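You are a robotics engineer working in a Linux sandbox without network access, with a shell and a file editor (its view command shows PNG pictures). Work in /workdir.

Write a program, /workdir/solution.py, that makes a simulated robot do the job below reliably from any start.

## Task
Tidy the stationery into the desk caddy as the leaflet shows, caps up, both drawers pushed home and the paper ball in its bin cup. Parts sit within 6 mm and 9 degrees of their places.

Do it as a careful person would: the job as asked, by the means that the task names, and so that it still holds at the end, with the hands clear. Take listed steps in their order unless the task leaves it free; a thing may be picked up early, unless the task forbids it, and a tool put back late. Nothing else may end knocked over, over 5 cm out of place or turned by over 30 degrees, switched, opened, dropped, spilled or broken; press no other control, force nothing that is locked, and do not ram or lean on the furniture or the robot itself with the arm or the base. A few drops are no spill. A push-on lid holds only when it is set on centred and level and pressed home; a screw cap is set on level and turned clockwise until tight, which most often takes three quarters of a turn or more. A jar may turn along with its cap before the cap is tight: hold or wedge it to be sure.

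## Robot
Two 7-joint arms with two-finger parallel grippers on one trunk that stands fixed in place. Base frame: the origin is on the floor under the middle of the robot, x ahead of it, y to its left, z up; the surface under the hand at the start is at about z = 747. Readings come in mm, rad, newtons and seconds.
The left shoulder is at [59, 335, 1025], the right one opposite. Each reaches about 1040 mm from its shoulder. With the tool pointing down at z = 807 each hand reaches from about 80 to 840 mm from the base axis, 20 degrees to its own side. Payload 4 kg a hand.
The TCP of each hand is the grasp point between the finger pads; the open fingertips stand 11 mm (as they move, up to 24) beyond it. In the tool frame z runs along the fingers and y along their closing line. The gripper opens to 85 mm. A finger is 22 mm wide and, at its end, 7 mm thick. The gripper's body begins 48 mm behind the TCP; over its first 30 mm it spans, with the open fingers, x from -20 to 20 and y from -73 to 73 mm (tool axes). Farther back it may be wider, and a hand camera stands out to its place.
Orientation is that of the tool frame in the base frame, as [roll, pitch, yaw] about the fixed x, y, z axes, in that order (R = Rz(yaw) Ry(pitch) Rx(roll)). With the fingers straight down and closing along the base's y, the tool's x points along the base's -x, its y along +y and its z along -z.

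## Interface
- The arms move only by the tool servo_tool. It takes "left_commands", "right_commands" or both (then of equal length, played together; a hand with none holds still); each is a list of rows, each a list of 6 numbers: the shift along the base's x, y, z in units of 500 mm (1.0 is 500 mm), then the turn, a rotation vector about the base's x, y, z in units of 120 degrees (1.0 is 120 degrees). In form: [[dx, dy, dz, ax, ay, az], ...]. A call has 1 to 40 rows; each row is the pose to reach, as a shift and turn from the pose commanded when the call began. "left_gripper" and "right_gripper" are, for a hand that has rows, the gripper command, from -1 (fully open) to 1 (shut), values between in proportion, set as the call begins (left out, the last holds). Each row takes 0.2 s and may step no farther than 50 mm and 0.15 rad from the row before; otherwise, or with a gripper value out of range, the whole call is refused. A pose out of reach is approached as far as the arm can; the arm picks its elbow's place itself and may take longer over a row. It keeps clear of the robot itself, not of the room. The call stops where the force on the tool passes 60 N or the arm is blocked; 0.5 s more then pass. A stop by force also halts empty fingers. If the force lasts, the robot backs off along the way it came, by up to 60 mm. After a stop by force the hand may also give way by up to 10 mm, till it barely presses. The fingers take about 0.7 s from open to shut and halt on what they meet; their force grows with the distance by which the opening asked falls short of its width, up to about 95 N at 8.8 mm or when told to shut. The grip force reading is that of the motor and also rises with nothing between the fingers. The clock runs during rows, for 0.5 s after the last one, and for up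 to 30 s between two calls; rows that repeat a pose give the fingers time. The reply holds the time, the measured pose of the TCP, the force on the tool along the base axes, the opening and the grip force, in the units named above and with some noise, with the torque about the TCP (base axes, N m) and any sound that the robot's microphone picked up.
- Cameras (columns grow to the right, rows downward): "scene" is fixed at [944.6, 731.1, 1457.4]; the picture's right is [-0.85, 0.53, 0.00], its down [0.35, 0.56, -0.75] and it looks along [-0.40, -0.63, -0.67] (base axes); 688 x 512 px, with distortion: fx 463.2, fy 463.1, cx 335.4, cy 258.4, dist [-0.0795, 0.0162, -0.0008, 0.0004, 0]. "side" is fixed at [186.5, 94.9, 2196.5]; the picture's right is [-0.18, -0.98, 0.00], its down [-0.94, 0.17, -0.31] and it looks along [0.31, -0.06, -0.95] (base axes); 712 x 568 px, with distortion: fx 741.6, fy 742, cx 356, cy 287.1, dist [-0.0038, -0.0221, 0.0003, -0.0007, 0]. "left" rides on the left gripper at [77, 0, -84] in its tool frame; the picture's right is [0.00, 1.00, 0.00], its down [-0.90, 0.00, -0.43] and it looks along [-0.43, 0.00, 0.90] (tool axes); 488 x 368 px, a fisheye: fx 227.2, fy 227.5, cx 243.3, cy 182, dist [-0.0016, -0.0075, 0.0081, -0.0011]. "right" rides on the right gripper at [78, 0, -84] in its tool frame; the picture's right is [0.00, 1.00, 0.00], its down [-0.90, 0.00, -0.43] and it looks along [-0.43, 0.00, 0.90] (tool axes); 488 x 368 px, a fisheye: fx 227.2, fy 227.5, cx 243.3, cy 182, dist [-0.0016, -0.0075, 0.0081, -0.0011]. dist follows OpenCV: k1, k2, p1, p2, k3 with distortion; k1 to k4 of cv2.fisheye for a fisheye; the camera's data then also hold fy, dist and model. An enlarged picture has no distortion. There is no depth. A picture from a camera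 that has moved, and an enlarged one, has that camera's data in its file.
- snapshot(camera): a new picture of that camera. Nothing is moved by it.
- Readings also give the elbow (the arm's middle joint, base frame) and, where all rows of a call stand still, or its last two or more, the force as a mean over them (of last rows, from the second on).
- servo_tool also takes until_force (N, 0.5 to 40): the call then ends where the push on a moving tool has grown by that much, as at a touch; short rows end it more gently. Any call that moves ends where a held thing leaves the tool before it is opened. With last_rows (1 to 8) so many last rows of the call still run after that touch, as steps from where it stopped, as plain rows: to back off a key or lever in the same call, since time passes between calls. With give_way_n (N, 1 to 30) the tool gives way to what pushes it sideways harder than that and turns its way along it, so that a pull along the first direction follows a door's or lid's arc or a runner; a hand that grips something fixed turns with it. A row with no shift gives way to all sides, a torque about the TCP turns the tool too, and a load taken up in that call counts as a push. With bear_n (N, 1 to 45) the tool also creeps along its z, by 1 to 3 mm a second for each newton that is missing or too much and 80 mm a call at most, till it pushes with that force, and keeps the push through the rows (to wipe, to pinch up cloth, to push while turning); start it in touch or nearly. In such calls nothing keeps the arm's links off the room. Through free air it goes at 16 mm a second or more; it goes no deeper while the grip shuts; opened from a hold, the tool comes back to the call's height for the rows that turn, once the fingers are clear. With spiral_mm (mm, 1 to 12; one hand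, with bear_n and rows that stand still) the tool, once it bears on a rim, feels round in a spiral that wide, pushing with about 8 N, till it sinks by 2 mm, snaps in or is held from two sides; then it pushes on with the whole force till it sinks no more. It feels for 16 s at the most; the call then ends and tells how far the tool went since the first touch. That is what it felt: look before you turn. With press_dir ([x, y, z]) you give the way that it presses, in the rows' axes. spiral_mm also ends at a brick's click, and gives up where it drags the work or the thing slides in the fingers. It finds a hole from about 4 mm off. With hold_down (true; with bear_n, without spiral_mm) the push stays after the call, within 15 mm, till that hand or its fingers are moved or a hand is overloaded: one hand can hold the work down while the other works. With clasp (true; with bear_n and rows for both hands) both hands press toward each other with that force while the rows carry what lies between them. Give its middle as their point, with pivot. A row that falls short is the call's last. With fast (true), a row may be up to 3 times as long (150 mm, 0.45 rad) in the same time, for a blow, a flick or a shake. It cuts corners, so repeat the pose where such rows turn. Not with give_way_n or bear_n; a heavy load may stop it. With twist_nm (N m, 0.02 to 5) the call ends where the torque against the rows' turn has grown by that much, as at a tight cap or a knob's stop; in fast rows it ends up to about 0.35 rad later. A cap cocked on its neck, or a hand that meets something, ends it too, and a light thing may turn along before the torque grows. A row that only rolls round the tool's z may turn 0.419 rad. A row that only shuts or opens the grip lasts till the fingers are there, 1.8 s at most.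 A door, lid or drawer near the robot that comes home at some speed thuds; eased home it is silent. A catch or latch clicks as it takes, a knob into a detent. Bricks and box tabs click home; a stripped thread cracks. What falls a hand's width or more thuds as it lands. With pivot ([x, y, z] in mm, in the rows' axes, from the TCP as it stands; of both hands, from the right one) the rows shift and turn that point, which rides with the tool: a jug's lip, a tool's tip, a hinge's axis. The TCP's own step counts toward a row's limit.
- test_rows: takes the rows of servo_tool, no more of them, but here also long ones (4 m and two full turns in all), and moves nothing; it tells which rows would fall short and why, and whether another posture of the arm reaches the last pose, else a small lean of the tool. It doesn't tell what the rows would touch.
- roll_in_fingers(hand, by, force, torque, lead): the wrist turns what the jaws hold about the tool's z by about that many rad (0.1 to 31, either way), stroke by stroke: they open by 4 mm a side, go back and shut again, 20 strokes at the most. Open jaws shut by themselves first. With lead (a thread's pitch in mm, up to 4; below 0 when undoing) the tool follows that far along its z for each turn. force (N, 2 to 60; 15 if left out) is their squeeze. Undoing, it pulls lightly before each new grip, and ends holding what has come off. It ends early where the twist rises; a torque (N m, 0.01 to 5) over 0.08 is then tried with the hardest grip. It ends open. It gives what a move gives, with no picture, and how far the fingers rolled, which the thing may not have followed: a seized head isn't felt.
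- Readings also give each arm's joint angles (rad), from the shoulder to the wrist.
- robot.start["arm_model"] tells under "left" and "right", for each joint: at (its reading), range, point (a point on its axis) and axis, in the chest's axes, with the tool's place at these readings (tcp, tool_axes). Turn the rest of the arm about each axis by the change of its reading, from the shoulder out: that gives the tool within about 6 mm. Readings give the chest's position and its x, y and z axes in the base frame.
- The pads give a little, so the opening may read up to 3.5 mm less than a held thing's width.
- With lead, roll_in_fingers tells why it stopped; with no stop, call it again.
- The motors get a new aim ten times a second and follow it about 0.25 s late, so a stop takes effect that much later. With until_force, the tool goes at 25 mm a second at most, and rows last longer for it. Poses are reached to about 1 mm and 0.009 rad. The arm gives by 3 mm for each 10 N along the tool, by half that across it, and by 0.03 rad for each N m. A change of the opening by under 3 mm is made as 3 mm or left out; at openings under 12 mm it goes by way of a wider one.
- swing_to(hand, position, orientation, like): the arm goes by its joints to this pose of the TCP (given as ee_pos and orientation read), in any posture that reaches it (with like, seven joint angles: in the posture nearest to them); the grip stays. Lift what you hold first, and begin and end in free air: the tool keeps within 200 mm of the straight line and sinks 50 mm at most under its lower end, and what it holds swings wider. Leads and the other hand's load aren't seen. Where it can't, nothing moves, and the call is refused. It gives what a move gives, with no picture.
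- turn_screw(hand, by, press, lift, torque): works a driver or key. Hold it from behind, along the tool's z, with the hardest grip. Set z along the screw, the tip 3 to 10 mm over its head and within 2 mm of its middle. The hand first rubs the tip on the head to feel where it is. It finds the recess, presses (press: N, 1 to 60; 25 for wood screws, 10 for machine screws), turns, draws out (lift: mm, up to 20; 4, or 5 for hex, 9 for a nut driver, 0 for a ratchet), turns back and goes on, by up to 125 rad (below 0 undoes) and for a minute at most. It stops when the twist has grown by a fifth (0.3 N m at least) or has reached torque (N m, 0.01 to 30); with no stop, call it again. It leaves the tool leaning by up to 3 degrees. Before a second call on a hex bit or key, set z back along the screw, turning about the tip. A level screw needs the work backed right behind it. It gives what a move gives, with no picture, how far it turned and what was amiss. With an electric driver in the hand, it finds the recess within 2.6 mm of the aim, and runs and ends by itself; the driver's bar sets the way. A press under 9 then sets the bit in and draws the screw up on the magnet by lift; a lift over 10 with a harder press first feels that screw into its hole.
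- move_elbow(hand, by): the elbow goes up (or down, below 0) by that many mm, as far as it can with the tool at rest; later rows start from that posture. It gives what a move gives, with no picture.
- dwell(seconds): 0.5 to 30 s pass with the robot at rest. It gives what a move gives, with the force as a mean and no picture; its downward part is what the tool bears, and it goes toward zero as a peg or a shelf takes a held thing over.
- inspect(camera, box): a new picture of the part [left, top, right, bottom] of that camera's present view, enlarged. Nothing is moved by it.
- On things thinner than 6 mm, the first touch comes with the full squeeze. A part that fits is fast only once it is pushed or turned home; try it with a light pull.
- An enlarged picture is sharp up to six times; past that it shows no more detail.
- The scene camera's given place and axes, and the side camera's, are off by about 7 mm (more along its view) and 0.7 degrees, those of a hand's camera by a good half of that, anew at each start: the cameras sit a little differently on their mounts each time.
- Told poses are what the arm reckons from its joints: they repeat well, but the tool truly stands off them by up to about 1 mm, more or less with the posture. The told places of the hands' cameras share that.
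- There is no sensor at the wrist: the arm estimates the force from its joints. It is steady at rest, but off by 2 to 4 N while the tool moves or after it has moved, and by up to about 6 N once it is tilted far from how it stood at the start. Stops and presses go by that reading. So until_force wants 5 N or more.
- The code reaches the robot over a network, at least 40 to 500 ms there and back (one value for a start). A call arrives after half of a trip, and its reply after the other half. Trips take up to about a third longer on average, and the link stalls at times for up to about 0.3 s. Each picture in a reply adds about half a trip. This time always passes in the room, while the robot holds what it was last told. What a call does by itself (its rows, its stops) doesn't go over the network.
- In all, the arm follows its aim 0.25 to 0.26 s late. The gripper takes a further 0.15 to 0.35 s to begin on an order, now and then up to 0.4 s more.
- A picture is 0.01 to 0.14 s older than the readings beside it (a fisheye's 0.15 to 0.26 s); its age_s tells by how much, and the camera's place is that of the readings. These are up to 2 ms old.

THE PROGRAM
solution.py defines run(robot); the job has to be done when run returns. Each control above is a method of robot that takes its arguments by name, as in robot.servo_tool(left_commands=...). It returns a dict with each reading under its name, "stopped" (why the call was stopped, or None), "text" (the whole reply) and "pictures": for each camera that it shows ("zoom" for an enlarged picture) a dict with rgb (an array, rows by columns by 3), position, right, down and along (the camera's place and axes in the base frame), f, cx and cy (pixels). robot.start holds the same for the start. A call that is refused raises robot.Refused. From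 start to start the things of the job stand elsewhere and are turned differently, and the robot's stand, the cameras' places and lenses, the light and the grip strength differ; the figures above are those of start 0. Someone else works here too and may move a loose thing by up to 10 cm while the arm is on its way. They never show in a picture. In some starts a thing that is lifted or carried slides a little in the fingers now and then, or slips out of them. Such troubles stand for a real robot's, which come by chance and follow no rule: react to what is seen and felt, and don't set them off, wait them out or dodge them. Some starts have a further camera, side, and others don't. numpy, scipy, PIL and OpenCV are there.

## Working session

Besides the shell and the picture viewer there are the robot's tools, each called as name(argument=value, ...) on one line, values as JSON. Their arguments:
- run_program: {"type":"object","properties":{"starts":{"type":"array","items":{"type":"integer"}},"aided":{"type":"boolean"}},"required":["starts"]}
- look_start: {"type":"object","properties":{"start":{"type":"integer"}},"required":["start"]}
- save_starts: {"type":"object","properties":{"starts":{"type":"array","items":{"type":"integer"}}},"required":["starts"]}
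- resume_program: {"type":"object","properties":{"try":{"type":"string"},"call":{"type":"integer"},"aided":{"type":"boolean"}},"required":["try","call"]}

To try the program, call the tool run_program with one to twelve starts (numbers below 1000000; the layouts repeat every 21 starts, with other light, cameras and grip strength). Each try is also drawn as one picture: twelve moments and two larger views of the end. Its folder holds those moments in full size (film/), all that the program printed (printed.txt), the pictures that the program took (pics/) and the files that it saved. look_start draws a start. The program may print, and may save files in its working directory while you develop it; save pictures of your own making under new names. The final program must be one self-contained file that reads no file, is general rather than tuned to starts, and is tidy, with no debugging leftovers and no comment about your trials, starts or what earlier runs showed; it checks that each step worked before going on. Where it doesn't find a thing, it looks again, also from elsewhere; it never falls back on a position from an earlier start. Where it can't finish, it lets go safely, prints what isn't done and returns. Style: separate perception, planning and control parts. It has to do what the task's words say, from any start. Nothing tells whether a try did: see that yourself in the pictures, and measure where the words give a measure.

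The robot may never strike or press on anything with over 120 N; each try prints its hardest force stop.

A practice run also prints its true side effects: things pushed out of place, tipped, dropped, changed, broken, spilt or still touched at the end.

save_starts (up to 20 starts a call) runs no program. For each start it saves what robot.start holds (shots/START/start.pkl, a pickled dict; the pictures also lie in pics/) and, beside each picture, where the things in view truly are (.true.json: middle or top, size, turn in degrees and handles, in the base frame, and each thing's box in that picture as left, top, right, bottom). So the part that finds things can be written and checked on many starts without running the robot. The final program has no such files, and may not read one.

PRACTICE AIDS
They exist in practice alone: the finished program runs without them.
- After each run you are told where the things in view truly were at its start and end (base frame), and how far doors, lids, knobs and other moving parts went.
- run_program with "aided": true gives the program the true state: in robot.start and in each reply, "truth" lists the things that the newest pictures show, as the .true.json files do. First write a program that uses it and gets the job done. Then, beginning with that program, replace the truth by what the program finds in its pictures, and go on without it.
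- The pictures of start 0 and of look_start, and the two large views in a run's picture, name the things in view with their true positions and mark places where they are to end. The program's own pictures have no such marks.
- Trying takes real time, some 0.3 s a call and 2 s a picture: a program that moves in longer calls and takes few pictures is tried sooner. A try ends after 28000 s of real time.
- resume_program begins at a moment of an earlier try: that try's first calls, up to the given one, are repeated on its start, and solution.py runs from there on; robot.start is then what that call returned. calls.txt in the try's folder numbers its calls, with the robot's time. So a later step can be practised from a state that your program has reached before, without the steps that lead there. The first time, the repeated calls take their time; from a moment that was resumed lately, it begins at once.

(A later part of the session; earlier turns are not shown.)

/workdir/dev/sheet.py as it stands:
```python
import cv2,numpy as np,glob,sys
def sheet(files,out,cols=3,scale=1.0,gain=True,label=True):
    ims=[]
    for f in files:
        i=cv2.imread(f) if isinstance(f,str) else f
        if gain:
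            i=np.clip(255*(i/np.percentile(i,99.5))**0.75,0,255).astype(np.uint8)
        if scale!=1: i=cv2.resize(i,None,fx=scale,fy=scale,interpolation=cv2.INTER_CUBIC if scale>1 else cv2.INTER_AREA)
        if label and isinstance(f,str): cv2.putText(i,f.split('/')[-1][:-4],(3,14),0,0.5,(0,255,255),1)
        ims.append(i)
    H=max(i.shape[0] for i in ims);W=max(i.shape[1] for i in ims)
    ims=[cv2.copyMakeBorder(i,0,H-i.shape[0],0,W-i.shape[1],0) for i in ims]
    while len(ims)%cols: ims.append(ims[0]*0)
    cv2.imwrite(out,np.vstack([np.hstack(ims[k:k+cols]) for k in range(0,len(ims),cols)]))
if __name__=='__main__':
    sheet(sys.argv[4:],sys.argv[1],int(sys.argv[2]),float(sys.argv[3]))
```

```bash
cd /workdir && cat src/60_hands.py
```

```text
# ======================================================================================
# Control
# ======================================================================================

SIDES = ("left", "right")
OTHER = dict(zip(SIDES, SIDES[::-1]))
HOLDING = 0.45   # N of grip force that tell of something between the fingers
TOUCH = 8.0      # N at which a careful move ends


class Hands:
    """The robot's arms, fingers and hand cameras."""

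    LEAST_CHANGE = 3.0    # mm; the jaws don't follow a smaller change of their opening

    def __init__(self, robot):
        self.robot, self.reading = robot, robot.start
        self.arms = {side: Arm(side, robot.start) for side in SIDES}
        self.cameras = {side: Camera(side) for side in SIDES}
        self.lenses = {side: robot.start["pictures"][side] for side in SIDES}
        self.aims = {side: self.pose(side) for side in SIDES}
        self.settled = True

    def pose(self, side):
        return told_pose(self.reading, side)

    def joints(self, side):
        return np.array(self.reading[side + "_joint angles"])

    def width(self, side):
        return self.reading[side + "_gripper_width"]

    def pinch(self, side):
        return self.reading[side + "_finger_force"]

    def eye(self, side):
        return (self.pose(side) @ self.arms[side].camera)[:3, 3]

    def balls(self, side):
        links = self.arms[side].link_balls(self.joints(side))[1]
        return np.r_[carried(self.pose(side), hand_balls(self.width(side))), links]

    def _command(self, control, **arguments):
        """Gives why the robot stopped short, if it did."""
        try:
            self.reading = control(**arguments)
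        except self.robot.Refused as refusal:
            dev_refused(self, arguments, refusal)  #DEV
            raise Refusal(f"the robot refused a move: {refusal}") from None
        self.settled = False
        dev_reply(self, control, arguments)  #DEV
        return self.reading["stopped"]

    def _aimed(self, side, target, stopped):
        """Reckons the commanded pose, which rows count from; the tool scatters round it by about a millimetre."""
        missed = step_between(target, self.pose(side))
        self.cameras[side].error = Unknown()
        self.aims[side] = nudged(target, missed * (1 if stopped or np.linalg.norm(missed[:3]) > 2 else 0.3))
        return stopped

    def swing(self, side, joints, tool):
        angles = Rotation.from_matrix(tool[:3, :3]).as_euler("xyz")
        return self._aimed(side, tool, self._command(self.robot.swing_to, hand=side, position=tool[:3, 3].tolist(),
                                                     orientation=angles.tolist(), like=joints.tolist()))

    def line(self, side, target, pace, force):
        """Moves the tool straight to a pose by `pace` mm a row, ending at a push of `force` N if one is given."""
        step = step_between(self.aims[side], target)
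        count = min(int(max(np.linalg.norm(step[:3]), 150 * np.linalg.norm(step[3:])) / pace) + 1, 40)
        rows = np.linspace(0, 1, count + 1)[1:, None] * step / np.repeat([500, np.radians(120)], 3)
        arguments = {side + "_commands": rows.tolist()} | ({"until_force": force} if force else {})
        return self._aimed(side, target, self._command(self.robot.servo_tool, **arguments))

    def grip(self, side, width):
        arguments = {side + "_commands": [[0.0] * 6], side + "_gripper": float(np.clip(1 - width / 42.5, -1, 1))}
        if self._command(self.robot.servo_tool, **arguments):
            self._command(self.robot.servo_tool, **arguments)
            self.aims[side] = self.pose(side)

    def settle(self):
        if not self.settled:
            self._command(self.robot.dwell, seconds=0.5)
            self.settled = True

    def feels(self, side):
        """Whether there is something between the fingers; a weak reading is taken again at rest."""
        if self.pinch(side) < HOLDING:
            self._command(self.robot.dwell, seconds=0.5)
        return self.pinch(side) > HOLDING

    def pixels(self, side, points):
        """Where points appear in the whole fisheye picture."""
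        lens = self.lenses[side]
        x, y, z = apply(inverse(self.pose(side) @ self.arms[side].camera), points).T
        angle = np.arctan2(np.hypot(x, y), z)
        return lens["f"] * angle[:, None] * unit(np.c_[x, y]) + (lens["cx"], lens["cy"])

    def in_sight(self, side, points):
        pixels = self.pixels(side, points)
        middle = np.array(self.lenses[side]["rgb"].shape[1::-1]) / 2
        return np.all(np.abs(pixels - middle) < np.minimum(middle - 4, 200), 1)

    def picture(self, side, box, distance):
        """An enlarged view of a box of the fisheye picture, for things about that far away."""
        self.settle()
        reply = self.robot.inspect(camera=side, box=[int(edge) for edge in box])
        dev_picture(reply)  #DEV
        balls = np.concatenate([self.balls(each) for each in SIDES])
        return View(reply["pictures"]["zoom"], self.pose(side), self.cameras[side], balls, distance)

    def zoom(self, side, points):
        """An enlarged view of the points from where the hand is."""
        size = np.array(self.lenses[side]["rgb"].shape[1::-1])
        pixels = self.pixels(side, points).clip(np.maximum(size / 2 - 200, 0), np.minimum(size / 2 + 200, size))
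        half = np.clip(np.ptp(pixels, axis=0).max() / 2 + 6, 38, size.min() / 2 - 10)
        middle = ((pixels.min(0) + pixels.max(0)) / 2).clip(half, size - half)
        return self.picture(side, np.r_[middle - half, middle + half], np.linalg.norm(points.mean(0) - self.eye(side)))


class Mover:
    """Moves the hands clear of the things on the desk and of each other, and keeps track of what is held."""

    STRIDE = 0.9    # rad of a joint in one swing, so that the arm keeps to the planned way

    def __init__(self, hands, desk):
        self.hands, self.desk = hands, desk
        self.hold = None

    def holds(self, side):
        return self.hold is not None and self.hold.side == side

    def router(self, side, apart=0.0):
        """A router for one arm that keeps `apart` mm further off the other one; None leaves that one out."""
        hands, load, away = self.hands, hand_balls(self.hands.width(side)), []
        if self.holds(side):
            load, away = np.r_[load, self.hold.part.skin(self.hold.inside)], [self.hold.part]
        solids = self.desk.obstacles(*away)
        if apart is not None:
            other = OTHER[side]
            solids += hands.arms[other].solids(hands.joints(other), hands.width(other)).placed(np.eye(4), 1, apart)
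        return Router(hands.arms[side], load, solids, self.desk.level)

    def _move(self, move, side, *arguments):
        """Makes a move, with which the held part rides along unless it leaves the fingers; gives what stopped it."""
        for _ in range(2):
            before = self.hands.pose(side)
            stopped = move(side, *arguments)
            if self.holds(side):
                self.hold.part.pose = self.hands.pose(side) @ self.hold.inside
                self.check_hold(step_between(self.hands.pose(side), before)[:3] / 2)
            if not stopped or "left the tool" not in stopped:
                break
        return stopped

    def check_hold(self, back=np.zeros(3)):
        """Gives the held part up as lost, about that far back on its way, if the fingers no longer feel it."""
        hold = self.hold
        if not self.hands.feels(hold.side):
            self.hold, hold.part.pose = None, shifted(hold.part.pose, back)
            hold.part.lose()
            self.hands.grip(hold.side, hold.width + 2 * GAP)
            raise Setback(f"the {hold.part.kind.name} slipped out of the fingers")

    def line(self, side, target, pace=15.0, force=None, within=2.5):
        """Moves straight to a pose and makes good what is missed of it; gives whether a touch ended the move."""
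        for _ in range(3):
            stopped = self._move(self.hands.line, side, target, pace, force)
            if stopped and not force:
                raise Setback(f"the {side} arm was stopped: {stopped}")
            distance, angle = gap(self.hands.pose(side), target)
            if stopped or distance + angle < within:
                return bool(stopped)
        if distance + angle > within + 3:
            raise Setback(f"the {side} hand fell {distance:.0f} mm short")
        return False

    def rise(self, side):
        """Lifts the hand into free air."""
        gate = self.router(side).gate(self.hands.pose(side))
        if gap(gate, self.hands.pose(side))[0] > 1:
            self.line(side, gate, within=4)

    def follow(self, side, route, tool):
        """Swings through the postures of a route that ends with the tool at a pose; gives False if that is refused."""
        for via in route:
            stride, start = self.STRIDE, self.hands.joints(side)
            while start is not via:
                count = int(np.abs(via - start).max() / stride) + 1
                joints = via if count == 1 else start + (via - start) / count
                pose = tool if joints is route[-1] else self.hands.arms[side].forward(joints)[0]
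                try:
                    if stopped := self._move(self.hands.swing, side, joints, pose):
                        raise Setback(f"the {side} arm was stopped: {stopped}")
                    start = joints
                except Refusal:
                    if stride < self.STRIDE:
                        return False
                    stride /= 3
        return True

    def travel(self, side, tools, joints, apart=0.0, tries=3):
        """Goes to the first of some tool poses, each with a rough posture, that it finds a way to."""
        self.rise(side)
        router = self.router(side)
        joints, exact = self.hands.arms[side].solve(tools, joints)
        rooms = self.router(side, apart).room(joints)
        roomy = rooms > np.minimum(self.router(side, None).hand_room(tools) - 1, Router.MARGIN - 5)
        for i in np.flatnonzero(exact & roomy)[:tries]:
            route = router.route(self.hands.joints(side), joints[i])
            if route and self.follow(side, route, tools[i]):
                return True
        return False

    def go(self, side, poses):
        """Goes to the first of the tool poses, in a posture from which straight moves lead through the others."""
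        arm = self.hands.arms[side]
        gate = self.router(side, None).gate(poses[0])
        joints, costs = arm.postures(np.array([gate, *poses]))
        links = self.router(side, None).solids.clearance(arm.link_balls(joints)[1], 20).min((0, 2))
        costs = np.r_[costs[:1].clip(0, 6), costs[1:]].max(0) + 0.5 * np.ptp(joints, axis=0).max(-1) ** 2
        costs += Router.length(self.hands.joints(side), joints[0]) / 2500 + 0.1 * (20 - links)
        order = np.argsort(costs)[:np.count_nonzero(costs < costs.min() + 2.5)]
        gates = np.broadcast_to(gate, (len(order), 4, 4))
        if not len(order) or not self.travel(side, gates[:1], joints[0, order[:1]], 60):
            if not self.holds(OTHER[side]):
                self.park(OTHER[side], gate)
            if not len(order) or not self.travel(side, gates, joints[0, order]):
                raise Setback(f"no way for the {side} hand")
        if gap(gate, poses[0])[0] > 1 and self.line(side, poses[0], 5, TOUCH):
            self.line(side, gate)
            raise Setback(f"the {side} hand met something on its way down")

    def park(self, side, busy=None):
        """Takes a hand up and out to its own side, away from a tool pose where the other one will work."""
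        arm = self.hands.arms[side]
        places = grid((260, 360, 460), arm.outward * np.array([330, 450, 560]), self.desk.level + np.array([330, 450]))
        tools = frame(np.diag([1.0, -1, -1]), places)
        free = self.router(side, None).hand_room(tools) > Router.MARGIN
        places, tools = places[free], tools[free]
        joints, costs = arm.postures(tools)
        costs += Router.length(self.hands.joints(side), joints) / 2500
        if busy is not None:
            costs += np.clip(600 - np.linalg.norm(places[:, :2] - busy[:2, 3], axis=1), 0, None)[:, None] / 40
        place, posture = np.unravel_index(np.argsort(costs, None)[:np.count_nonzero(np.isfinite(costs))], costs.shape)
        if not self.travel(side, tools[place], joints[place, posture]):
            raise Setback(f"no way to park the {side} hand")

    def hidden(self, points, eyes, sides, sought):
        """Which points the arms of those sides, or things other than the sought ones, hide from each eye."""
        solids = self.desk.solids(*sought, grow=-1)
        balls = np.concatenate([self.hands.balls(side) for side in sides])
        return np.reshape([solids.hides(points, eye) | balls_hide(balls, points, eye) for eye in eyes], (-1, len(points)))

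    def unseen(self, side, points, *sought):
        """The share of the points that a hand's camera can't see from where it is."""
        return np.mean(self.hidden(points, [self.hands.eye(side)], SIDES, sought)[0] | ~self.hands.in_sight(side, points))

    def face(self, points, sought, wish, sides, distances, staying):
        """Brings the camera of one of the hands to see the points on the sought things; gives its side.

        `wish` rates sights from the points to an eye; `staying` is what it costs to look from where a hand is.
        """
        hands, centre, options = self.hands, (points.min(0) + points.max(0)) / 2, []

        def merit(eyes, hidden):
            return 6 * hidden + np.linalg.norm(eyes - centre, axis=1) / 220 + wish(unit(eyes - centre))

        for side in sides:
            arm = hands.arms[side]
            options.append((merit(hands.eye(side)[None], self.unseen(side, points, *sought))[0] + staying, side, None, None))
            tools, eyes = viewpoints(arm, centre, distances)
            joints, costs = arm.postures(tools.reshape(-1, 4, 4))
            costs = 0.5 * costs + Router.length(hands.joints(side), joints) / 1300 + 0.5
            router = self.router(side, 35)
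            useful = np.isfinite(costs).reshape(len(eyes), -1).any(1)
            useful &= router.solids.clearance(as_balls(eyes, 25.0)) > Router.MARGIN
            merits = np.full(len(eyes), np.inf)
            merits[useful] = merit(eyes[useful], self.hidden(points, eyes[useful], [OTHER[side]], sought).mean(1))
            costs += np.repeat(merits, tools.shape[1])[:, None]
            best = np.argsort(costs, None)[:min(700, np.count_nonzero(np.isfinite(costs)))]
            pose, posture = np.unravel_index(best, costs.shape)
            roomy = router.room(joints[pose, posture]) > Router.MARGIN
            options += [(costs[i, j], side, tools.reshape(-1, 4, 4)[i], joints[i, j])
                        for i, j in zip(pose[roomy][:12], posture[roomy])]
        for _, side, tool, joints in sorted(options, key=lambda option: option[0]):
            if tool is None or self.travel(side, tool[None], joints[None]):
                return side
```

```bash
cd /workdir && cat src/22_kit.py
```

```text
CADDY_TOP, TRAY, FLOOR, FRONT = 51.4, 43.9, 6.0, -69.3
CUP, PEG = (132.4, 19.3), (-27.8, -21.0)
POCKETS = {"punch": ((-86.25, 28.05), (-26.9, 66.3)), "memo block": ((-23.87, 28.05), (52.72, 66.3)),
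           "stapler": ((-86.25, -7.45), (-61.44, 25.0))}
HOLES = {"correction fluid": ((-73.85, -43.0), 12.23), "paste stick": ((71.0, 47.1), 13.38),
         "orange marker": ((73.9, 0.0), 9.0), "green marker": ((73.9, -44.0), 9.0)}
BAYS = {"grey drawer": -29.73, "black drawer": 29.73}


def walls(low, high, thickness):
    """The corners, in plan, of four walls just inside a rectangle."""
    (x0, y0), (x1, y1) = low, high
    return ((low, (x0 + thickness, y1)), ((x1 - thickness, y0), high),
            (low, (x1, y0 + thickness)), ((x0, y1 - thickness), high))


def caddy_shape():
    """x runs toward the bin cup; the drawers open toward -y."""
    shape, half = Shape(), np.array([89.3, -FRONT])
    shape.solid(np.r_[-half, 0], np.r_[half, TRAY])
    for low, high in ((-half, (-58, half[1])), ((58, FRONT), half), ((-58, 25), (58, half[1])), ((-58, FRONT), (58, -66))):
        shape.solid(np.r_[low, TRAY], np.r_[high, CADDY_TOP])
    for out, along in ((EX, EY), (-EX, EY), (EY, EX), (-EY, EX)):
        side, run = out * np.r_[half, 0], along * np.r_[half - 4, 0]
        shape.line(side - run, side + run, -EZ, out)
        top = side - 1.2 * out + (CADDY_TOP - 1.2) * EZ
        shape.line(top - run, top + run, EZ, out, 1.2)
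    for a, b in itertools.product((-1, 1), repeat=2):
        corner = (half - 4) * (a, b)
        shape.line(np.r_[corner, 4], np.r_[corner, 49], a * EX, b * EY, 4.0)
    for low, high in [*POCKETS.values(), ((-58, -66), (58, 25))]:
        shape.rim(np.r_[low, CADDY_TOP], np.r_[high, CADDY_TOP], EZ)
    shape.rim((-58, -66, TRAY), (58, 25, TRAY), EZ, 1)
    shape.field((-55, -62, TRAY), (55, 20, TRAY), EZ, "dark")
    for x in (-74, 74):
        shape.field((x - 10, -62, CADDY_TOP), (x + 10, 62, CADDY_TOP), EZ, "dark")
    for centre, radius in HOLES.values():
        shape.ring(np.r_[centre, CADDY_TOP], radius, 1, -1)
    for x in BAYS.values():
        shape.rim((x - 28.23, FRONT, 5.3), (x + 28.23, FRONT, 40.75), -EY)
    shape.ring(np.r_[PEG, 56.25], 8.53, 1, 0)
    shape.ring(np.r_[PEG, 53.4], 11.43, 1, 1)
    shape.post(PEG, 10.0, TRAY, 56.25)
    shape.rim((12.5, -48.8, 48.5), (47.0, 6.8, 48.5), EZ)
    for low, high in walls((10.5, -50.8), (49.0, 8.8), 2.0):
        shape.solid(np.r_[low, TRAY], np.r_[high, 48.5])
    shape.ring(np.r_[CUP, 94.3], 41.4, 1, 1, 2.0)
    shape.ring(np.r_[CUP, 1.0], 40.0, -1, 1)
    for spin in turn(EZ, np.radians(np.arange(0, 360, 30))):
        shape.solids += Solids(frame(spin, np.r_[CUP, 48] + 40.3 * spin[:, 0]), (1.7, 11.3, 48.2), [False])
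    return shape


def caddy_hollows():
    """The pockets, holes and bays, which the caddy's solids leave filled."""
    hollows = [block(np.r_[low, FLOOR], np.r_[high, 100]) for low, high in POCKETS.values()]
    hollows += [block((x - radius, y - radius, FLOOR), (x + radius, y + radius, 100), True) for (x, y), radius in HOLES.values()]
    hollows += [block((x - 28.23, FRONT - 30, 5.3), (x + 28.23, 25, 40.75)) for x in BAYS.values()]
    return sum(hollows, Solids())


def drawer_shape(colour):
    """The knob points to -y."""
    shape, low, high = Shape(), (-27.15, -35.7), (27.15, 53.7)
    shape.box((*low, 0), (*high, 33.9), fillet=0.3)
    shape.solids, shape.centre = block((*low, 0), (*high, 2)), np.array([0, 9.0, 17])
    for near, far in walls(low, high, 2.3):
        shape.solid((*near, 0), (*far, 33.9))
    shape.rim((-24.9, -33.35, 33.9), (24.9, 51.3, 33.9), EZ)
    shape.box((-4.65, -53.1, 8.2), (4.65, -35.7, 28.4), colour, 1.1)
    shape.telltale = block((-9, -60, 0), (9, -38, 34))
    for x, face in ((27.15, EX), (-27.15, -EX)):
        shape.field((x, -34, 3), (x, 52, 31), face, colour)
    for y, face in ((-35.7, -EY), (53.7, EY)):
        shape.field((-25, y, 3), (25, y, 31), face, colour)
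    for z, face in ((0, -EZ), (2, EZ)):
        shape.field((-24, -32, z), (24, 50, z), face, colour)
    return shape


def punch_shape():
    """The sole is at z = 0, the lever's rod toward +y."""
    shape = Shape()
    shape.box((-49.4, -27.8, 0), (49.4, 27.8, 5), "blue", 1.5)
    shape.solid((-47, -22, 4), (47, 24, 9))
    shape.box((-50, -22.2, 9), (-45.9, 25.9, 30), None, 1.3)
    shape.box((45.9, -22.2, 9), (50, 25.9, 30), None, 1.3)
    shape.box((-49.3, -27.1, 28.5), (49.3, 21.2, 35), None, 2.0)
    shape.edges = shape.edges[(np.abs(shape.edges[:, 0]) > 31) | (shape.edges[:, 1] < 15) | (shape.edges[:, 2] < 20)]
    shape.field((-47, -25, 35), (47, -6, 35), EZ, "blue")
    shape.line((-31.3, -4.4, 34.6), (31.3, -4.4, 34.6), EZ, EY)
    for side in (-1, 1):
        shape.field((side * 50, -20, 11), (side * 50, 23, 28), side * EX, "blue")
        shape.line((side * 31.3, -4.4, 34.6), (side * 31.3, 19, 34.6), EZ, -side * EX)
        shape.line((-side * 30, 19, 28), (side * 30, 19, 28), 0 * EX, 0 * EX, 1.7)
    shape.solids.halves[-1, 1], shape.solids.poses[-1, 1, 3] = 11.35, -15.75
    shape.solid((-49.3, -4.4, 28.5), (-31.3, 21.2, 35))
    shape.solid((31.3, -4.4, 28.5), (49.3, 21.2, 35))
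    shape.solid((-32, 18.3, 27.3), (32, 19.7, 28.7))
    shape.bulk = block(*shape.solids.bounds())
    return shape


def stapler_shape():
    """The sole is at z = 0, the hinge toward +x."""
    shape = Shape()
    shape.box((-46.7, -10.35, 0), (46.7, 10.35, 5.8), "red", 1.8)
    shape.box((-46.8, -10.35, 18.3), (46.8, 10.35, 28.4), "red", 3.0)
    shape.box((23.3, -10.3, 4.5), (46.9, 10.3, 21), None, 1.1)
    shape.box((-43, -7.4, 13), (24, 7.4, 21), None, 0.3)
    for side in (-1, 1):
        for x in (26, 39):
            shape.field((x, side * 10.3, 7), (x + 5, side * 10.3, 17), side * EY, "red hinge")
        shape.field((-42, side * 7.4, 13.5), (20, side * 7.4, 16), side * EY, "steel")
    shape.bulk = block(*shape.solids.bounds())
    return shape


def block_shape(half_x, half_y, height, colour):
    shape = Shape()
    shape.box((-half_x, -half_y, 0), (half_x, half_y, height), colour, 0.2)
    return shape


def tape_shape():
    shape = Shape()
    shape.cylinder(23.95, 0, 15.3, "beige", 0.3)
    for face, z in ((-1, 0), (1, 15.3)):
        shape.ring((0, 0, z), 12.16, face, -1)
        shape.disc((0, 0, z), 19, face, "beige")
    return shape


def paste_shape():
    """Its label, which only the collar tells apart from the cap, lies nearer to the foot."""
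    shape = Shape()
    shape.cylinder(12.35, 0, 94, None, 1.3)
    shape.sleeve((0, 0), 12.35, 0, 14, "pink")
    shape.sleeve((0, 0), 12.35, 63, 72, "pink collar")
    shape.sleeve((0, 0), 12.35, 72, 94, "pink")
    shape.disc((0, 0, 94), 7, 1, "pink")
    shape.disc((0, 0, 0), 7, -1, "pink")
    return shape


def fluid_shape():
    shape = Shape(2.0)
    shape.cylinder(11.5, 0, 41, None, 1.5)
    shape.cylinder(6.9, 46, 71.2, "pale", 0.7)
    shape.post((0, 0), 8, 41, 46)
    shape.sleeve((0, 0), 11.5, 37, 41, "pale")
    shape.disc((0, 0, 71.2), 4, 1, "pale")
    return shape


def marker_shape(colour):
    """The cap is the upper part."""
    shape = Shape()
    shape.cylinder(7.95, 0, 82, None, 1.5, ends=(-1,))
    shape.cylinder(8.4, 83, 126.7, None, 2.5, ends=(1,))
    shape.sleeve((0, 0), 7.95, 2, 36, colour)
    shape.sleeve((0, 0), 8.4, 88, 124, colour)
    shape.sleeve((0, 0), 7.95, 81.8, 83.1, "band")
    for z in (80.5, 84.4):
        shape.ring((0, 0, z), 7.95, 0, 1)
    return shape


def ball_shape():
    shape = Shape(slack=2.2)
    shape.sphere(np.array([0, 0, 16.0]), 16.5, "paper")
    return shape


ROUND = 24
ANY_SIDE = (EZ, -EZ, EX, -EX, EY, -EY)
ON_END = np.array([-EZ, -EX, EY]).T

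# Squeezes to try in turn: how far under a part's width the jaws are told to go (mm), and the force that then will do (N).
GENTLY = ((0.5, 2.0), (0.8, 1.5), (1.1, 1.3), (1.5, 1.3), (2.2, 1.3), (3, 1.1))
FIRMLY = ((2, 7), (5, 7), (9, 2))
HARD = ((3, 7), (6, 7), (9, 2))
DEEPLY = ((6, 5), (9, 5), (12, 2))


@dataclass(eq=False)
class Kind:
    """What is known of a part, and where the leaflet puts it."""
    name: str
    shape: Shape
    seat: np.ndarray = None      # its pose in the caddy
    depth: float = 0.0           # how far it goes into the caddy
    pinches: tuple = ()          # closing axes, each with the box of the part that the pads may bear on
    ups: tuple = (EZ,)           # its axes that can point up while it rests, the usual one first
    steady: int = 1              # so many of those are fit to set it down on
    turns: int = 1               # so many turns about its z look alike
    squeezes: tuple = FIRMLY
    way: np.ndarray = field(default_factory=lambda: EZ)    # out of its seat
    outs: tuple = (0,)           # how far short of its seat it may be let go
    leeway: float = 4.0          # how far from its seat it may lie in the end
    crumpled: bool = False       # its outline is too vague to measure it between the fingers

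    @property
    def slides(self):
        return self.way[2] == 0

    @property
    def twins(self):
        return frame(turn(EZ, np.arange(self.turns) * 2 * np.pi / self.turns))


def leaflet_steps():
    """The parts in the order of the leaflet's steps."""
    whole = ((-200,) * 3, (200,) * 3)
    flat = ((EX, whole), (EY, whole), (EZ, whole))
    across = flat[:1]

    def in_pocket(name, shape, rotation=np.eye(3)):
        low, high = shape.solids.placed(frame(rotation)).bounds()
        seat = frame(rotation, np.r_[np.mean(POCKETS[name], 0) - (low + high)[:2] / 2, FLOOR - low[2]])
        return name, shape, seat, CADDY_TOP - FLOOR

    def in_hole(name, shape):
        return name, shape, frame(None, np.r_[HOLES[name][0], FLOOR]), CADDY_TOP - FLOOR

    def drawer(name, colour):
        front = ((-30, -60, 0), (30, -32.5, 40))
        return Kind(name, drawer_shape(colour), frame(None, (BAYS[name], -29.2, 6.0)), 93.8,
                    ((EX, whole), (EY, front)), ANY_SIDE, 4, way=-EY, outs=(6, 40), leeway=1.6)

    def marker(colour):
        return Kind(*in_hole(colour + " marker", marker_shape(colour)), across, (EY, EZ), 1, ROUND)

    return [
        [drawer("grey drawer", "grey"), drawer("black drawer", "dark")],
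        [Kind("staple box", block_shape(16.3, 26.8, 19.1, "teal"), frame(None, (29.75, -21.0, TRAY)), 4.6,
              flat, ANY_SIDE, 6, 2, GENTLY),
         Kind("tape", tape_shape(), frame(None, np.r_[PEG, TRAY]), 12.4, across, (EZ, EY), 1, ROUND)],
        [Kind(*in_pocket("punch", punch_shape(), ON_END), flat[1:], ANY_SIDE, 4, 1, HARD),
         Kind(*in_pocket("memo block", block_shape(36.3, 17.2, 72.8, "yellow")), flat, ANY_SIDE, 6, 2),
         Kind(*in_hole("paste stick", paste_shape()), across, (EZ, EY), 2, ROUND)],
        [Kind(*in_hole("correction fluid", fluid_shape()), across, (EZ, EY), 2, ROUND),
         Kind(*in_pocket("stapler", stapler_shape(), ON_END), flat[1:], (EZ, EY, -EY, -EX, -EZ), 4)],
        [Kind("paper ball", ball_shape(), frame(None, np.r_[CUP, 4.0]), 92.3,
              ((EX, ((-20, -4, 12), (20, 4, 20))),), (EZ,), 1, ROUND, DEEPLY,
              outs=(40, 55, 70), leeway=30.0, crumpled=True),
         marker("orange"), marker("green")]]


class Unknown:
    """A pose and a size that fits to the pictures may change."""

    def __init__(self, pose=None, scale=1.0):
        self.pose = np.eye(4) if pose is None else np.array(pose)
        self.scale = scale


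class Thing(Unknown):
    """The caddy or one of the parts, as the robot believes it to be."""

    def __init__(self, kind, pose=None, scale=1.0):
        super().__init__(pose, scale)
        self.kind, self.shape = kind, kind.shape
        self.known = pose is not None
        self.oriented = False    # it is settled which way round it lies
        self.strayed = False     # it has left its pose, and is likely somewhere near
        self.stowed = None       # its pose in the caddy's frame, once it is in its place

    @property
    def seated(self):
        return self.stowed is not None

    def lose(self):
        self.known, self.oriented, self.strayed, self.stowed = False, False, True, None

    def solids(self, grow=0.0):
        return self.shape.solids.placed(self.pose, self.scale, grow)

    def screen(self, grow):
        return self.shape.screen.placed(self.pose, self.scale, grow)

    @property
    def middle(self):
        return apply(self.pose, [self.shape.centre * self.scale])[0]

    @property
    def radius(self):
        low, high = self.shape.solids.bounds()
        return np.linalg.norm(high - low) / 2 * self.scale

    def resting(self, up, yaws):
        """Its poses with that axis up and its middle over the origin of a level top, at each of the yaws."""
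        tipped = frame(aligning(up, EZ))
        bottom = self.shape.solids.placed(tipped, self.scale).bounds()[0][2]
        middle = apply(tipped, [self.shape.centre * self.scale])[0]
        return frame(turn(EZ, yaws)) @ shifted(tipped, -np.r_[middle[:2], bottom])

    def skin(self, pose):
        return carried(pose, as_balls(self.shape.skin * self.scale, 1.0))

    def outside(self, margin=0.0):
        """Points on the box round it that a camera should see."""
        low, high = np.array(self.shape.solids.bounds()) * self.scale + [[-margin], [margin]]
        points = apply(self.pose, grid(*np.linspace(low, high, 3).T))
        points[:, 2] = np.maximum(points[:, 2], self.solids().bounds()[0][2] + 3)
        return points

    @property
    def lengthwise(self):
        """That of its axes along which it reaches farthest over the desk."""
        reaches = np.linalg.norm(self.pose[:2, :3], axis=0) * np.ptp(self.shape.solids.bounds(), axis=0)
        return self.pose[:3, reaches.argmax()]

    @property
    def askew(self):
        """Whether it leans instead of resting on one of its sides."""
        up = np.abs(self.pose[2, :3])
        return up.max() < 0.998 and (self.kind.turns != ROUND or up[2] > 0.06)

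    def nearby(self):
        """Its pose, and those that are easily taken for it: shifted lengthwise, or after a half turn on the spot."""
        axes = self.pose[:3, :3].T if self.strayed or self.askew else [EZ]
        turned = [frame(turn(axis, np.pi), self.middle) @ shifted(self.pose, -self.middle) for axis in axes]
        turned = [pose for pose in turned if likeness_gap(self, pose, self.pose)[1] > 90 and not self.kind.crumpled]
        shifts = (0, -6, 6, -13, 13) if turned else (0,)
        return [shifted(pose, shift * self.lengthwise) for pose in (self.pose, *turned) for shift in shifts]


class Desk:
    """All that the robot believes about the desk."""

    def __init__(self):
        self.level = 750.0
        self.caddy = Thing(Kind("caddy", caddy_shape()))
        self.steps = [[Thing(kind) for kind in step] for step in leaflet_steps()]
        self.parts = [part for step in self.steps for part in step]
        self.leaflet = Solids()
        self.unseen = block((640, -1500, 0), (2000, 1500, self.level + 300)) + block(
            (200, -1500, 0), (2000, 1500, self.level + 120))
        self.ground = np.zeros((0, 2))     # points that are known to lie over the desk's top

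    def solids(self, *without, grow=0.0):
        things = [thing for thing in [self.caddy, *self.parts] if thing.known and thing not in without]
        return sum((thing.solids(grow) for thing in things), self.leaflet)

    def obstacles(self, *without):
        """What the hands keep clear of: the things, the places where strayed ones may be, and the unseen room."""
        solids = self.solids(*without) + self.unseen
        for thing in [self.caddy, *self.parts]:
            if thing.strayed and not thing.known:
                middle, reach = thing.middle[:2], 100 + thing.radius
                solids += block(np.r_[middle - reach, 0], np.r_[middle + reach, self.level + 100], True)
        return solids

    def room(self, thing, points):
        """How far points are from the desk's top and from all things but that one, the caddy's hollows being open."""
        caddy, balls = self.caddy, as_balls(points[:, :3])
        parts = self.loose() if thing is caddy else [part for part in self.parts if part.known and part is not thing]
        gaps = [points[:, 2] - self.level, sum((part.solids() for part in parts), Solids()).clearance(balls)]
        if thing is not caddy:
            hollows = caddy_hollows().placed(caddy.pose, caddy.scale)
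            gaps.append(np.maximum(caddy.solids().clearance(balls), -hollows.clearance(balls)))
        return np.min(gaps, 0)

    def bears(self, thing, pose):
        """Whether the desk or another thing would bear a thing at a pose, without its being sunk into them."""
        skin = thing.skin(pose)
        gaps = self.room(thing, skin)
        return gaps.min() < 8 and np.mean(gaps < -4) < 0.15 and skin[:, 2].min() > self.level - 6

    def loose(self):
        return [part for part in self.parts if part.known and not part.seated]

    def seat(self, part, out=0.0):
        """Where the part belongs, or so far out of there."""
        kind, scale = part.kind, self.caddy.scale
        return self.caddy.pose @ frame(kind.seat[:3, :3], kind.seat[:3, 3] * scale + out * kind.way)

    def way(self, part):
        return self.caddy.pose[:3, :3] @ part.kind.way

    def offset(self, part):
        """How far a part is short of its seat and beside the way there (mm), and turned from it (degrees)."""
        seat, way = self.seat(part), self.way(part)
        shift = part.middle - apply(seat, [part.shape.centre * part.scale])[0]
        return shift @ way, np.linalg.norm(np.cross(shift, way)), likeness_gap(part, part.pose, seat)[1]

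    def at_home(self, part):
        out, beside, angle = self.offset(part)
        return -4 < out < part.kind.leeway and beside < max(part.kind.leeway, 4) and angle < 7 and part.known

    def in_bay(self, part):
        out, beside, angle = self.offset(part)
        return part.kind.slides and -4 < out < 60 and beside < 4 and angle < 7

    def settle(self, part):
        """Counts a part as put away, or no longer, by where it lies; gives whether it is."""
        part.stowed = inverse(self.caddy.pose) @ part.pose if self.at_home(part) else None
        return part.seated

    def follow_caddy(self):
        for part in self.parts:
            if part.seated:
                part.pose = self.caddy.pose @ part.stowed

    def mouth(self, part):
        """Points on the caddy round the opening that a part goes into."""
        middle = apply(self.seat(part), [part.shape.centre * part.scale])[0]
        x, y, _ = apply(inverse(self.caddy.pose), [middle])[0] / self.caddy.scale
        if part.kind.slides:
            points = grid(x + np.array([-45, 0, 45]), [FRONT - 1], (3, 25, CADDY_TOP + 1))
        else:
            points = grid(x + np.array([-45, 0, 45]), y + np.array([-45, 0, 45]), [CADDY_TOP + 1])
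        return apply(self.caddy.pose, points * self.caddy.scale)

    def footprint(self, pose):
        """The room that the caddy takes at a pose, with what the drawers need before it until they are in."""
        ahead = 20 if all(part.seated for part in self.parts if part.kind.slides) else 135
        solids = block((-90, FRONT, -10), (90, -FRONT, 100)) + block((-62, FRONT - ahead, -10), (62, FRONT, 100))
        solids += block(np.r_[np.subtract(CUP, 42), -10], np.r_[np.add(CUP, 42), 100], True)
        return solids.placed(pose, self.caddy.scale)

    def fence(self, things, headroom=0.0):
        """Keeps the arms to the part of the desk round the leaflet and those things, and so far above it.

        A wall stands past the desk's left end, and low screens at its far side and its right end.
        """
        middles, board = np.array([thing.middle for thing in things]), self.leaflet.poses[0]
        rightward, top = board[:3, 0], self.level + 420
        left_arm = [(450, 330, self.level)]
        places = (np.r_[middles, left_arm] - board[:3, 3]) @ rightward
        ends = (block((-2000, -2000, 0), (min(places.min() - 130, -430), 2000, 3000))
                + block((max(places.max() + 200, 850), -2000, 0), (2000, 2000, top)))
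        far = max(middles[:, 0].max() + 130, self.caddy.middle[0] + 290, 930)
        self.ground = middles[:, :2]
        self.unseen = (block((far, -1500, 0), (2000, 1500, top)) + block((-500, -1500, 0), (170, 1500, top - 200))
                       + ends.placed(frame(aligning(EX, rightward), board[:3, 3] * (1, 1, 0))))
        if headroom:
            self.unseen += block((0, -1500, 0), (2000, 1500, self.level + headroom))
```

```bash
cd /workdir && cat src/20_shape.py && cat dev/t_plan.py | head -60 && cat dev/ed.py
```

```text
# ======================================================================================
# The caddy and its parts (mm, at nominal size; the whole kit shares one measured scale)
# ======================================================================================

class Shape:
    """A thing as solids, with points along its edges and coloured patches on its faces.

    An edge point holds its place, the edge's direction, the normals of the two faces that meet
    there and the radius that rounds it. The outline of a round thing has no face normals.
    """

    def __init__(self, spacing=3.0, slack=0.45):
        self.spacing, self.slack = spacing, slack
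        self.solids = Solids()
        self.edges = np.zeros((0, 13))
        self.patches = np.zeros((0, 6))
        self.colours = np.zeros(0, str)
        self.telltale = None    # solids round the few edges that show which way round it is

    @cached_property
    def centre(self):
        return np.mean(self.solids.bounds(), 0)

    @cached_property
    def colour(self):
        """The colour of most of it."""
        names, counts = np.unique(self.colours, return_counts=True)
        return names[counts.argmax()]

    @cached_property
    def bulk(self):
        """The solids that the fingers meet."""
        return self.solids

    @cached_property
    def screen(self):
        """The solids that may hide its own edges."""
        return self.solids

    @cached_property
    def skin(self):
        """Points spread over the bulk, to tell what the thing would touch."""
        low, high = self.bulk.bounds()
        points = grid(*(np.linspace(a, b, 2 * int((b - a) / 22) + 3) for a, b in zip(low, high)))
        return points[np.abs(self.bulk.clearance(as_balls(points)) + 1) < 3]

    def _edge(self, points, along, first, second, radius):
        columns = np.broadcast_arrays(points, along, first, second)
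        self.edges = np.r_[self.edges, np.c_[np.hstack(columns), np.full(len(points), radius)]]

    def _spread(self, length, spacing=None):
        count = max(2, int(round(length / (spacing or self.spacing))))
        return (np.arange(count)[:, None] + 0.5) / count

    def _patch(self, points, normals, colour):
        if colour:
            self.patches = np.r_[self.patches, np.hstack(np.broadcast_arrays(points, normals))]
            self.colours = np.r_[self.colours, [colour] * len(points)]

    def line(self, start, end, first, second, radius=0.0):
        way = np.subtract(end, start)
        self._edge(start + self._spread(np.linalg.norm(way)) * way, unit(way), first, second, radius)

    def ring(self, centre, radius, face, side, fillet=0.0):
        """A circle round the z axis between a flat face (+1 up, -1 down, 0 none) and a wall (+1 outer, -1 inner)."""
        angle = 2 * np.pi * self._spread(max(2 * np.pi * radius, 20 * self.spacing))
        out = np.cos(angle) * EX + np.sin(angle) * EY
        self._edge(np.array(centre) + radius * out, np.cross(EZ, out),
                   face * EZ if face else side * out, side * out if side else face * EZ, fillet)

    def rim(self, low, high, face, side=-1):
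        """A rectangle on the face with that normal, round an opening (side -1) or a raised field (side +1)."""
        low, high = np.array(low, float), np.array(high, float)
        u, v = np.flatnonzero(face == 0)
        for along, across in ((u, v), (v, u)):
            for sign, level in ((-1, low), (1, high)):
                start, end = low.copy(), high.copy()
                start[across] = end[across] = level[across]
                self.line(start, end, face, side * sign * np.eye(3)[across])

    def field(self, low, high, face, colour):
        """Coloured patches over a rectangle."""
        size = np.subtract(high, low)
        steps = [self._spread(length, 2.5 * self.spacing)[:, 0] if length else [0] for length in size]
        self._patch(low + grid(*steps) * size, face, colour)

    def sleeve(self, centre, radius, bottom, top, colour):
        """Coloured patches round a cylinder."""
        angle = 2 * np.pi * self._spread(2 * np.pi * radius, 2 * self.spacing)
        out = np.cos(angle) * EX + np.sin(angle) * EY
        for z in bottom + self._spread(top - bottom, 2.5 * self.spacing)[:, 0] * (top - bottom):
            self._patch(np.r_[centre, z] + radius * out, out, colour)

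    def solid(self, low, high, round_=False):
        self.solids += block(low, high, round_)

    def post(self, centre, radius, bottom, top):
        self.solid(np.r_[np.subtract(centre, radius), bottom], np.r_[np.add(centre, radius), top], True)

    def disc(self, centre, radius, face, colour):
        """Coloured patches on a circle that faces up (+1) or down (-1)."""
        angle = 2 * np.pi * self._spread(10, 1)
        self._patch(centre + radius * (np.cos(angle) * EX + np.sin(angle) * EY), face * EZ, colour)

    def sphere(self, centre, radius, colour):
        self.post(centre[:2], radius, centre[2] - radius, centre[2] + radius)
        self.screen = Solids()
        height = 2 * self._spread(60, 1) - 1
        angle = 2.4 * np.arange(60)[:, None]
        out = np.sqrt(1 - height ** 2) * (np.cos(angle) * EX + np.sin(angle) * EY) + height * EZ
        self._edge(centre + 0 * out, out, 0 * EX, 0 * EX, radius)
        self._patch(centre + radius * out, out, colour)

    def box(self, low, high, colour=None, fillet=0.0):
        self.solid(low, high)
        inner = np.array([np.add(low, fillet), np.subtract(high, fillet)], float)
        for along in range(3):
            u, v = (along + 1) % 3, (along + 2) % 3
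            for a, b in itertools.product((0, 1), repeat=2):
                ends = inner.copy()
                ends[:, u], ends[:, v] = inner[a, u], inner[b, v]
                self.line(*ends, (2 * a - 1) * np.eye(3)[u], (2 * b - 1) * np.eye(3)[v], fillet)
            for a, level in enumerate((low, high)):
                face = inner.copy()
                face[:, along] = level[along]
                self.field(*face, (2 * a - 1) * np.eye(3)[along], colour)

    def cylinder(self, radius, bottom, top, colour=None, fillet=0.0, centre=(0, 0), ends=(-1, 1)):
        self.post(centre, radius, bottom, top)
        axis = np.r_[centre, bottom + fillet], np.r_[centre, top - fillet]
        self.line(*axis, 0 * EX, 0 * EX, radius)
        self.line(*axis[::-1], 0 * EX, 0 * EX, radius)
        for face in ends:
            self.ring(axis[face > 0], radius - fillet, face, 1, fillet)
        self.sleeve(centre, radius, bottom, top, colour)
exec(open('/workdir/dev/sv.py').read())
from tr import truth
def world(n):
    T=truth(n); st=pickle.load(open(f'/workdir/shots/{n}/start.pkl','rb')); th,Z,s=true_things(T)
    d=Desk(); d.level=Z
    for t in [d.caddy]+d.parts:
        u=th.get(t.kind.name)
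        if u is not None: t.pose,t.scale,t.known=u.pose,s,True
    f=f'/workdir/runs/011_start{n+42}/views.pkl'
    L=[t for t in (survey_truth(pickle.load(open(f,'rb'))) if os.path.exists(f) else T) if 'leaflet' in t['name']]
    if L:
        L=L[0]; R=turn(EZ,np.radians(L['yaw'])); w=L['size'][0]/2+30
        d.leaflet=block((-w,-10,-180),(w,340,4)).placed(frame(R@turn(EX,np.radians(60)),np.r_[L['centre'][:2],Z]-R[:,1]*L['size'][1]/2))
    d.fence([d.caddy]+d.parts)
    return d,{h:Arm(h,st) for h in('left','right')}
def desc(r): return f"{r.side[0]}{np.degrees(np.arccos(-r.tool[2,2])):.0f}"
def aside(P,b,shun):
    R,c=P.plan(b,P.rests(b,shun))
    if R: b.pose=R[-1].stop.pose
    return f' [{b.kind.name[:5]} {c:.1f}]'
if __name__=='__main__':
  for n in map(int,sys.argv[1:]):
    d,arms=world(n); P=Planner(arms,d); line=f'{n} awk {P.awkwardness(d.caddy.pose[None])[0]:.0f}:'; t0=time.time()
    for p in d.parts:
        if not p.known: line+=f' {p.kind.name[:5]}?'; continue
        B=P.blockers(p)
        if B is None:
            path=P.haul(); B,sol=P.swept(path); m=d.caddy.middle
            for b in B: line+=aside(P,b,sol)
            side,g=P.handle(path); d.caddy.pose=path[-1]; d.follow_caddy(); d.fence([d.caddy]+d.parts)
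            line+=f' HAUL({p.kind.name[:5]}) {side} {(d.caddy.middle-m)[:2].round()} {np.degrees(step_between(path[0],path[-1])[5]):.0f} awk {P.awkwardness(d.caddy.pose[None])[0]:.0f} ({time.time()-t0:.0f}s)'
            B=P.blockers(p) or []
        for b in B: line+=aside(P,b,d.footprint(d.caddy.pose)+p.solids())
        R,c=P.plan(p,P.seats(p))
        if c>3.4 or p.kind.slides: line+=f" {p.kind.name[:5]} {c:.1f} "+('>'.join(desc(r) for r in R)+f'/w{R[-1].width:.0f}' if R else '')+';'
        if p.kind.slides and R: line+=f' push {P.push(p,R[-1].stop.out+12)[0]:.1f}'
        p.pose=d.seat(p); d.settle(p)
    print(line,f'({time.time()-t0:.0f}s)',flush=True)
def sub(path, old, new):
    path='/workdir/'+path
    s=open(path).read(); assert s.count(old)==1,(path,old[:70],s.count(old)); open(path,'w').write(s.replace(old,new))
def cut(path, start, end, new):
    """replace from `start` up to (not including) `end`; end=None -> to the end of file"""
    path='/workdir/'+path
    s=open(path).read(); assert s.count(start)==1,(path,start,s.count(start)); a=s.index(start); b=s.index(end,a+1) if end else len(s); open(path,'w').write(s[:a]+new+s[b:])
HEAD,GEO,SHAPE,KIT,FIT,SEARCH,ARM,GRIPS,PLAN,ROUTE,HANDS,SCOUT,JOB=['src/'+n+'.py' for n in '00_head 10_geometry 20_shape 22_kit 30_fit 32_search 40_arm 42_grips 44_plan 46_route 60_hands 70_scout 80_job'.split()]
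```

```bash
cd /workdir && rm -rf src_ctx9 && cp -r src src_ctx9 && cat src/10_geometry.py && cat dev/sv.py | head -30 && ls shots | tr '\n' ' '
```

```text
# ======================================================================================
# Geometry
# ======================================================================================

EX, EY, EZ = np.eye(3)


def unit(v):
    v = np.asarray(v, float)
    return v / np.maximum(np.linalg.norm(v, axis=-1, keepdims=True), 1e-12)


def turn(axis, angle):
    """Rotation matrices about a unit axis, one for each angle."""
    k = np.array([[0, -axis[2], axis[1]], [axis[2], 0, -axis[0]], [-axis[1], axis[0], 0]], float)
    angle = np.asarray(angle, float)[..., None, None]
    return np.eye(3) + np.sin(angle) * k + (1 - np.cos(angle)) * (k @ k)


def frame(rotation=None, position=(0, 0, 0)):
    """4 x 4 poses from rotations and positions."""
    rotation = np.eye(3) if rotation is None else np.asarray(rotation, float)
    position = np.asarray(position, float)
    pose = np.zeros(np.broadcast_shapes(rotation.shape[:-2], position.shape[:-1]) + (4, 4))
    pose[..., :3, :3], pose[..., :3, 3], pose[..., 3, 3] = rotation, position, 1
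    return pose


def inverse(pose):
    back = np.swapaxes(pose[..., :3, :3], -1, -2)
    return frame(back, -(back @ pose[..., :3, 3, None])[..., 0])


def apply(pose, points):
    """Points (n, 3) carried by poses (..., 4, 4)."""
    return np.asarray(points, float) @ np.swapaxes(pose[..., :3, :3], -1, -2) + pose[..., None, :3, 3]


def shifted(pose, shift):
    out = np.array(pose, float)
    out[..., :3, 3] += shift
    return out


def nudged(pose, step):
    """The pose shifted by step[:3] and turned about its own origin by the rotation vector step[3:]."""
    return frame(Rotation.from_rotvec(step[3:]).as_matrix() @ pose[:3, :3], pose[:3, 3] + step[:3])


def step_between(start, end):
    """The step that `nudged` needs to take one pose to another."""
    spin = Rotation.from_matrix(end[:3, :3] @ start[:3, :3].T).as_rotvec()
    return np.r_[end[:3, 3] - start[:3, 3], spin]


def gap(start, end):
    """Distance (mm) and angle (degrees) between two poses."""
    step = step_between(start, end)
    return np.linalg.norm(step[:3]), np.degrees(np.linalg.norm(step[3:]))


def aligning(own, wanted):
    """The shortest rotation that turns one direction into another."""
    return Rotation.align_vectors([wanted], [own])[0].as_matrix()


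def grid(*ranges):
    """All combinations of the given coordinates, as rows."""
    return np.stack(np.meshgrid(*ranges, indexing="ij"), -1).reshape(-1, len(ranges)).astype(float)


class Solids:
    """Boxes and upright cylinders, each in a frame of its own."""

    def __init__(self, poses=(), halves=(), rounds=()):
        self.poses = np.reshape(poses, (-1, 4, 4))
        self.halves = np.reshape(halves, (-1, 3))
        self.rounds = np.array(rounds, bool)

    def __add__(self, other):
        return Solids(np.r_[self.poses, other.poses], np.r_[self.halves, other.halves],
                      np.r_[self.rounds, other.rounds])

    def placed(self, pose, scale=1.0, grow=0.0):
        own = frame(self.poses[:, :3, :3], self.poses[:, :3, 3] * scale)
        return Solids(pose @ own, np.maximum(self.halves * scale + grow, 0.01), self.rounds)

    def spans(self, starts, ends):
        """Where the ways from starts to ends enter and leave each solid, as shares of the way."""
        back = inverse(self.poses)
        start = apply(back, starts)
        way = apply(back, ends) - start + 1e-9
        half = self.halves[:, None]
        faces = (-half - start) / way, (half - start) / way
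        enter, leave = np.minimum(*faces).max(-1), np.maximum(*faces).min(-1)
        a = np.sum(way[..., :2] ** 2, -1)
        b = np.sum(way[..., :2] * start[..., :2], -1)
        square = b * b - a * (np.sum(start[..., :2] ** 2, -1) - half[..., 0] ** 2)
        root = np.sign(square) * np.sqrt(np.abs(square))
        round_ = self.rounds[:, None]
        return (np.where(round_, np.maximum(enter, (-b - root) / a), enter),
                np.where(round_, np.minimum(leave, (-b + root) / a), leave))

    def hides(self, points, eye):
        """Which points have a solid between themselves and the eye."""
        enter, leave = self.spans(points, eye[None])
        return (np.maximum(enter, 0) < np.minimum(leave, 1)).any(0)

    def bounds(self):
        """The lowest and the highest corner of the box round all solids."""
        axes = self.poses[:, :3, :3]
        boxed = np.sum(np.abs(axes) * self.halves[:, None], -1)
        rounded = np.linalg.norm(axes[..., :2], axis=-1) * self.halves[:, :1] + np.abs(axes[..., 2]) * self.halves[:, 2:]
        extent = np.where(self.rounds[:, None], rounded, boxed)
        return np.min(self.poses[:, :3, 3] - extent, 0), np.max(self.poses[:, :3, 3] + extent, 0)

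    def clearance(self, balls, most=30.0):
        """How far balls (..., 4) stay from the nearest solid; anything past `most` counts as that."""
        flat = np.reshape(balls, (-1, 4))
        nearest = np.full(len(flat), float(most))
        x, y, z, radius = np.ascontiguousarray(flat.T)
        reach = radius + most
        lows, highs = (x - reach, y - reach, z - reach), (x + reach, y + reach, z + reach)
        least, greatest = np.min(lows, 1, initial=np.inf), np.max(highs, 1, initial=-np.inf)
        extents = np.sum(np.abs(self.poses[:, :3, :3]) * self.halves[:, None], -1)
        low, high = self.poses[:, :3, 3] - extents, self.poses[:, :3, 3] + extents
        for i in np.flatnonzero(np.all((high > least) & (low < greatest), 1)):
            near = np.flatnonzero((lows[2] < high[i, 2]) & (lows[1] < high[i, 1]) & (highs[1] > low[i, 1]))
            near = near[(lows[0][near] < high[i, 0]) & (highs[0][near] > low[i, 0])]
            local = (flat[near, :3] - self.poses[i, :3, 3]) @ self.poses[i, :3, :3]
            u, v, w = (np.abs(local) - self.halves[i]).T
            if self.rounds[i]:
                u, v = np.hypot(local[:, 0], local[:, 1]) - self.halves[i, 0], -np.inf
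            outside = np.sqrt(np.maximum(u, 0) ** 2 + np.maximum(v, 0) ** 2 + np.maximum(w, 0) ** 2)
            inside = np.minimum(np.maximum(np.maximum(u, v), w), 0)
            nearest[near] = np.minimum(nearest[near], outside + inside - radius[near])
        return nearest.reshape(np.shape(balls)[:-1])


def block(low, high, round_=False):
    """One solid between two corners."""
    return Solids(frame(None, np.add(low, high) / 2), np.subtract(high, low) / 2, [round_])


def as_balls(points, radius=0.0):
    return np.concatenate([points, np.broadcast_to(radius, np.shape(points)[:-1])[..., None]], -1)


def carried(poses, balls):
    """Balls (..., n, 4) carried by poses (..., 4, 4)."""
    return as_balls(apply(poses, balls[..., :3]), balls[..., 3])
exec(open('/workdir/dev/lib.py').read())
from sheet import sheet
SURVEYS=sorted(glob.glob('/workdir/runs/01[01]_start*/views.pkl'))
KINDS={k.name:k for st in leaflet_steps() for k in st}; KINDS['caddy']=Kind('caddy',caddy_shape())
def survey_truth(V):
    seen=[]
    for v in V:
        for t in v['truth'] or []:
            if not any(u['name']==t['name'] and u['centre']==t['centre'] for u in seen): seen.append(t)
    return seen
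NAMES={'desk caddy':'caddy','pocket punch':'punch','pocket stapler':'stapler','sticky tape':'tape'}
def true_things(T):
    c=[t for t in T if t['name']=='desk caddy'][0]; s=c['size'][0]/263.5
    Z=np.mean([t['foot_top_z'][0] for t in T if t['name'] in('pocket punch','pocket stapler','memo block','staple box')]); out={}
    dr=sorted([t for t in T if t['name']=='clip drawer'],key=lambda t:t['centre'][1])
    mk=sorted([t for t in T if t['name']=='board marker'],key=lambda t:t['yaw'])
    for t in T:
        if 'leaflet' in t['name'] or 'flap' in t['name']: continue
        n=NAMES.get(t['name'],t['name']); R=turn(EZ,np.radians(t['yaw'])); p=np.r_[t['centre'][:2],Z]
        if n=='clip drawer': n='black drawer' if t is dr[0] else 'grey drawer'
        if n=='caddy': p=p-R[:,0]*42*s+[0,0,t['centre'][2]-48.2*s-Z]
        if n=='board marker':
            n='green marker' if t is mk[0] else 'orange marker'; R=R@turn(EX,-np.pi/2); p=p+EZ*8.3*s-R[:,2]*63.4*s
        out[n]=Thing(KINDS[n],frame(R,p),s)
    return out,Z,s

def load(f):
    V=pickle.load(open(f,'rb')); T=survey_truth(V); th,Z,s=true_things(T)
    cams={h:Camera(h) for h in('left','right')}
    for v in V: v['v']=View(v['pic'],v['tool'][v['hand']],cams[v['hand']],NOBALLS,500)
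0 1 10 11 12 13 14 15 16 17 18 19 2 20 21 22 23 24 25 26 27 28 29 3 30 31 32 33 34 35 36 37 38 39 4 5 6 7 8 9 
```

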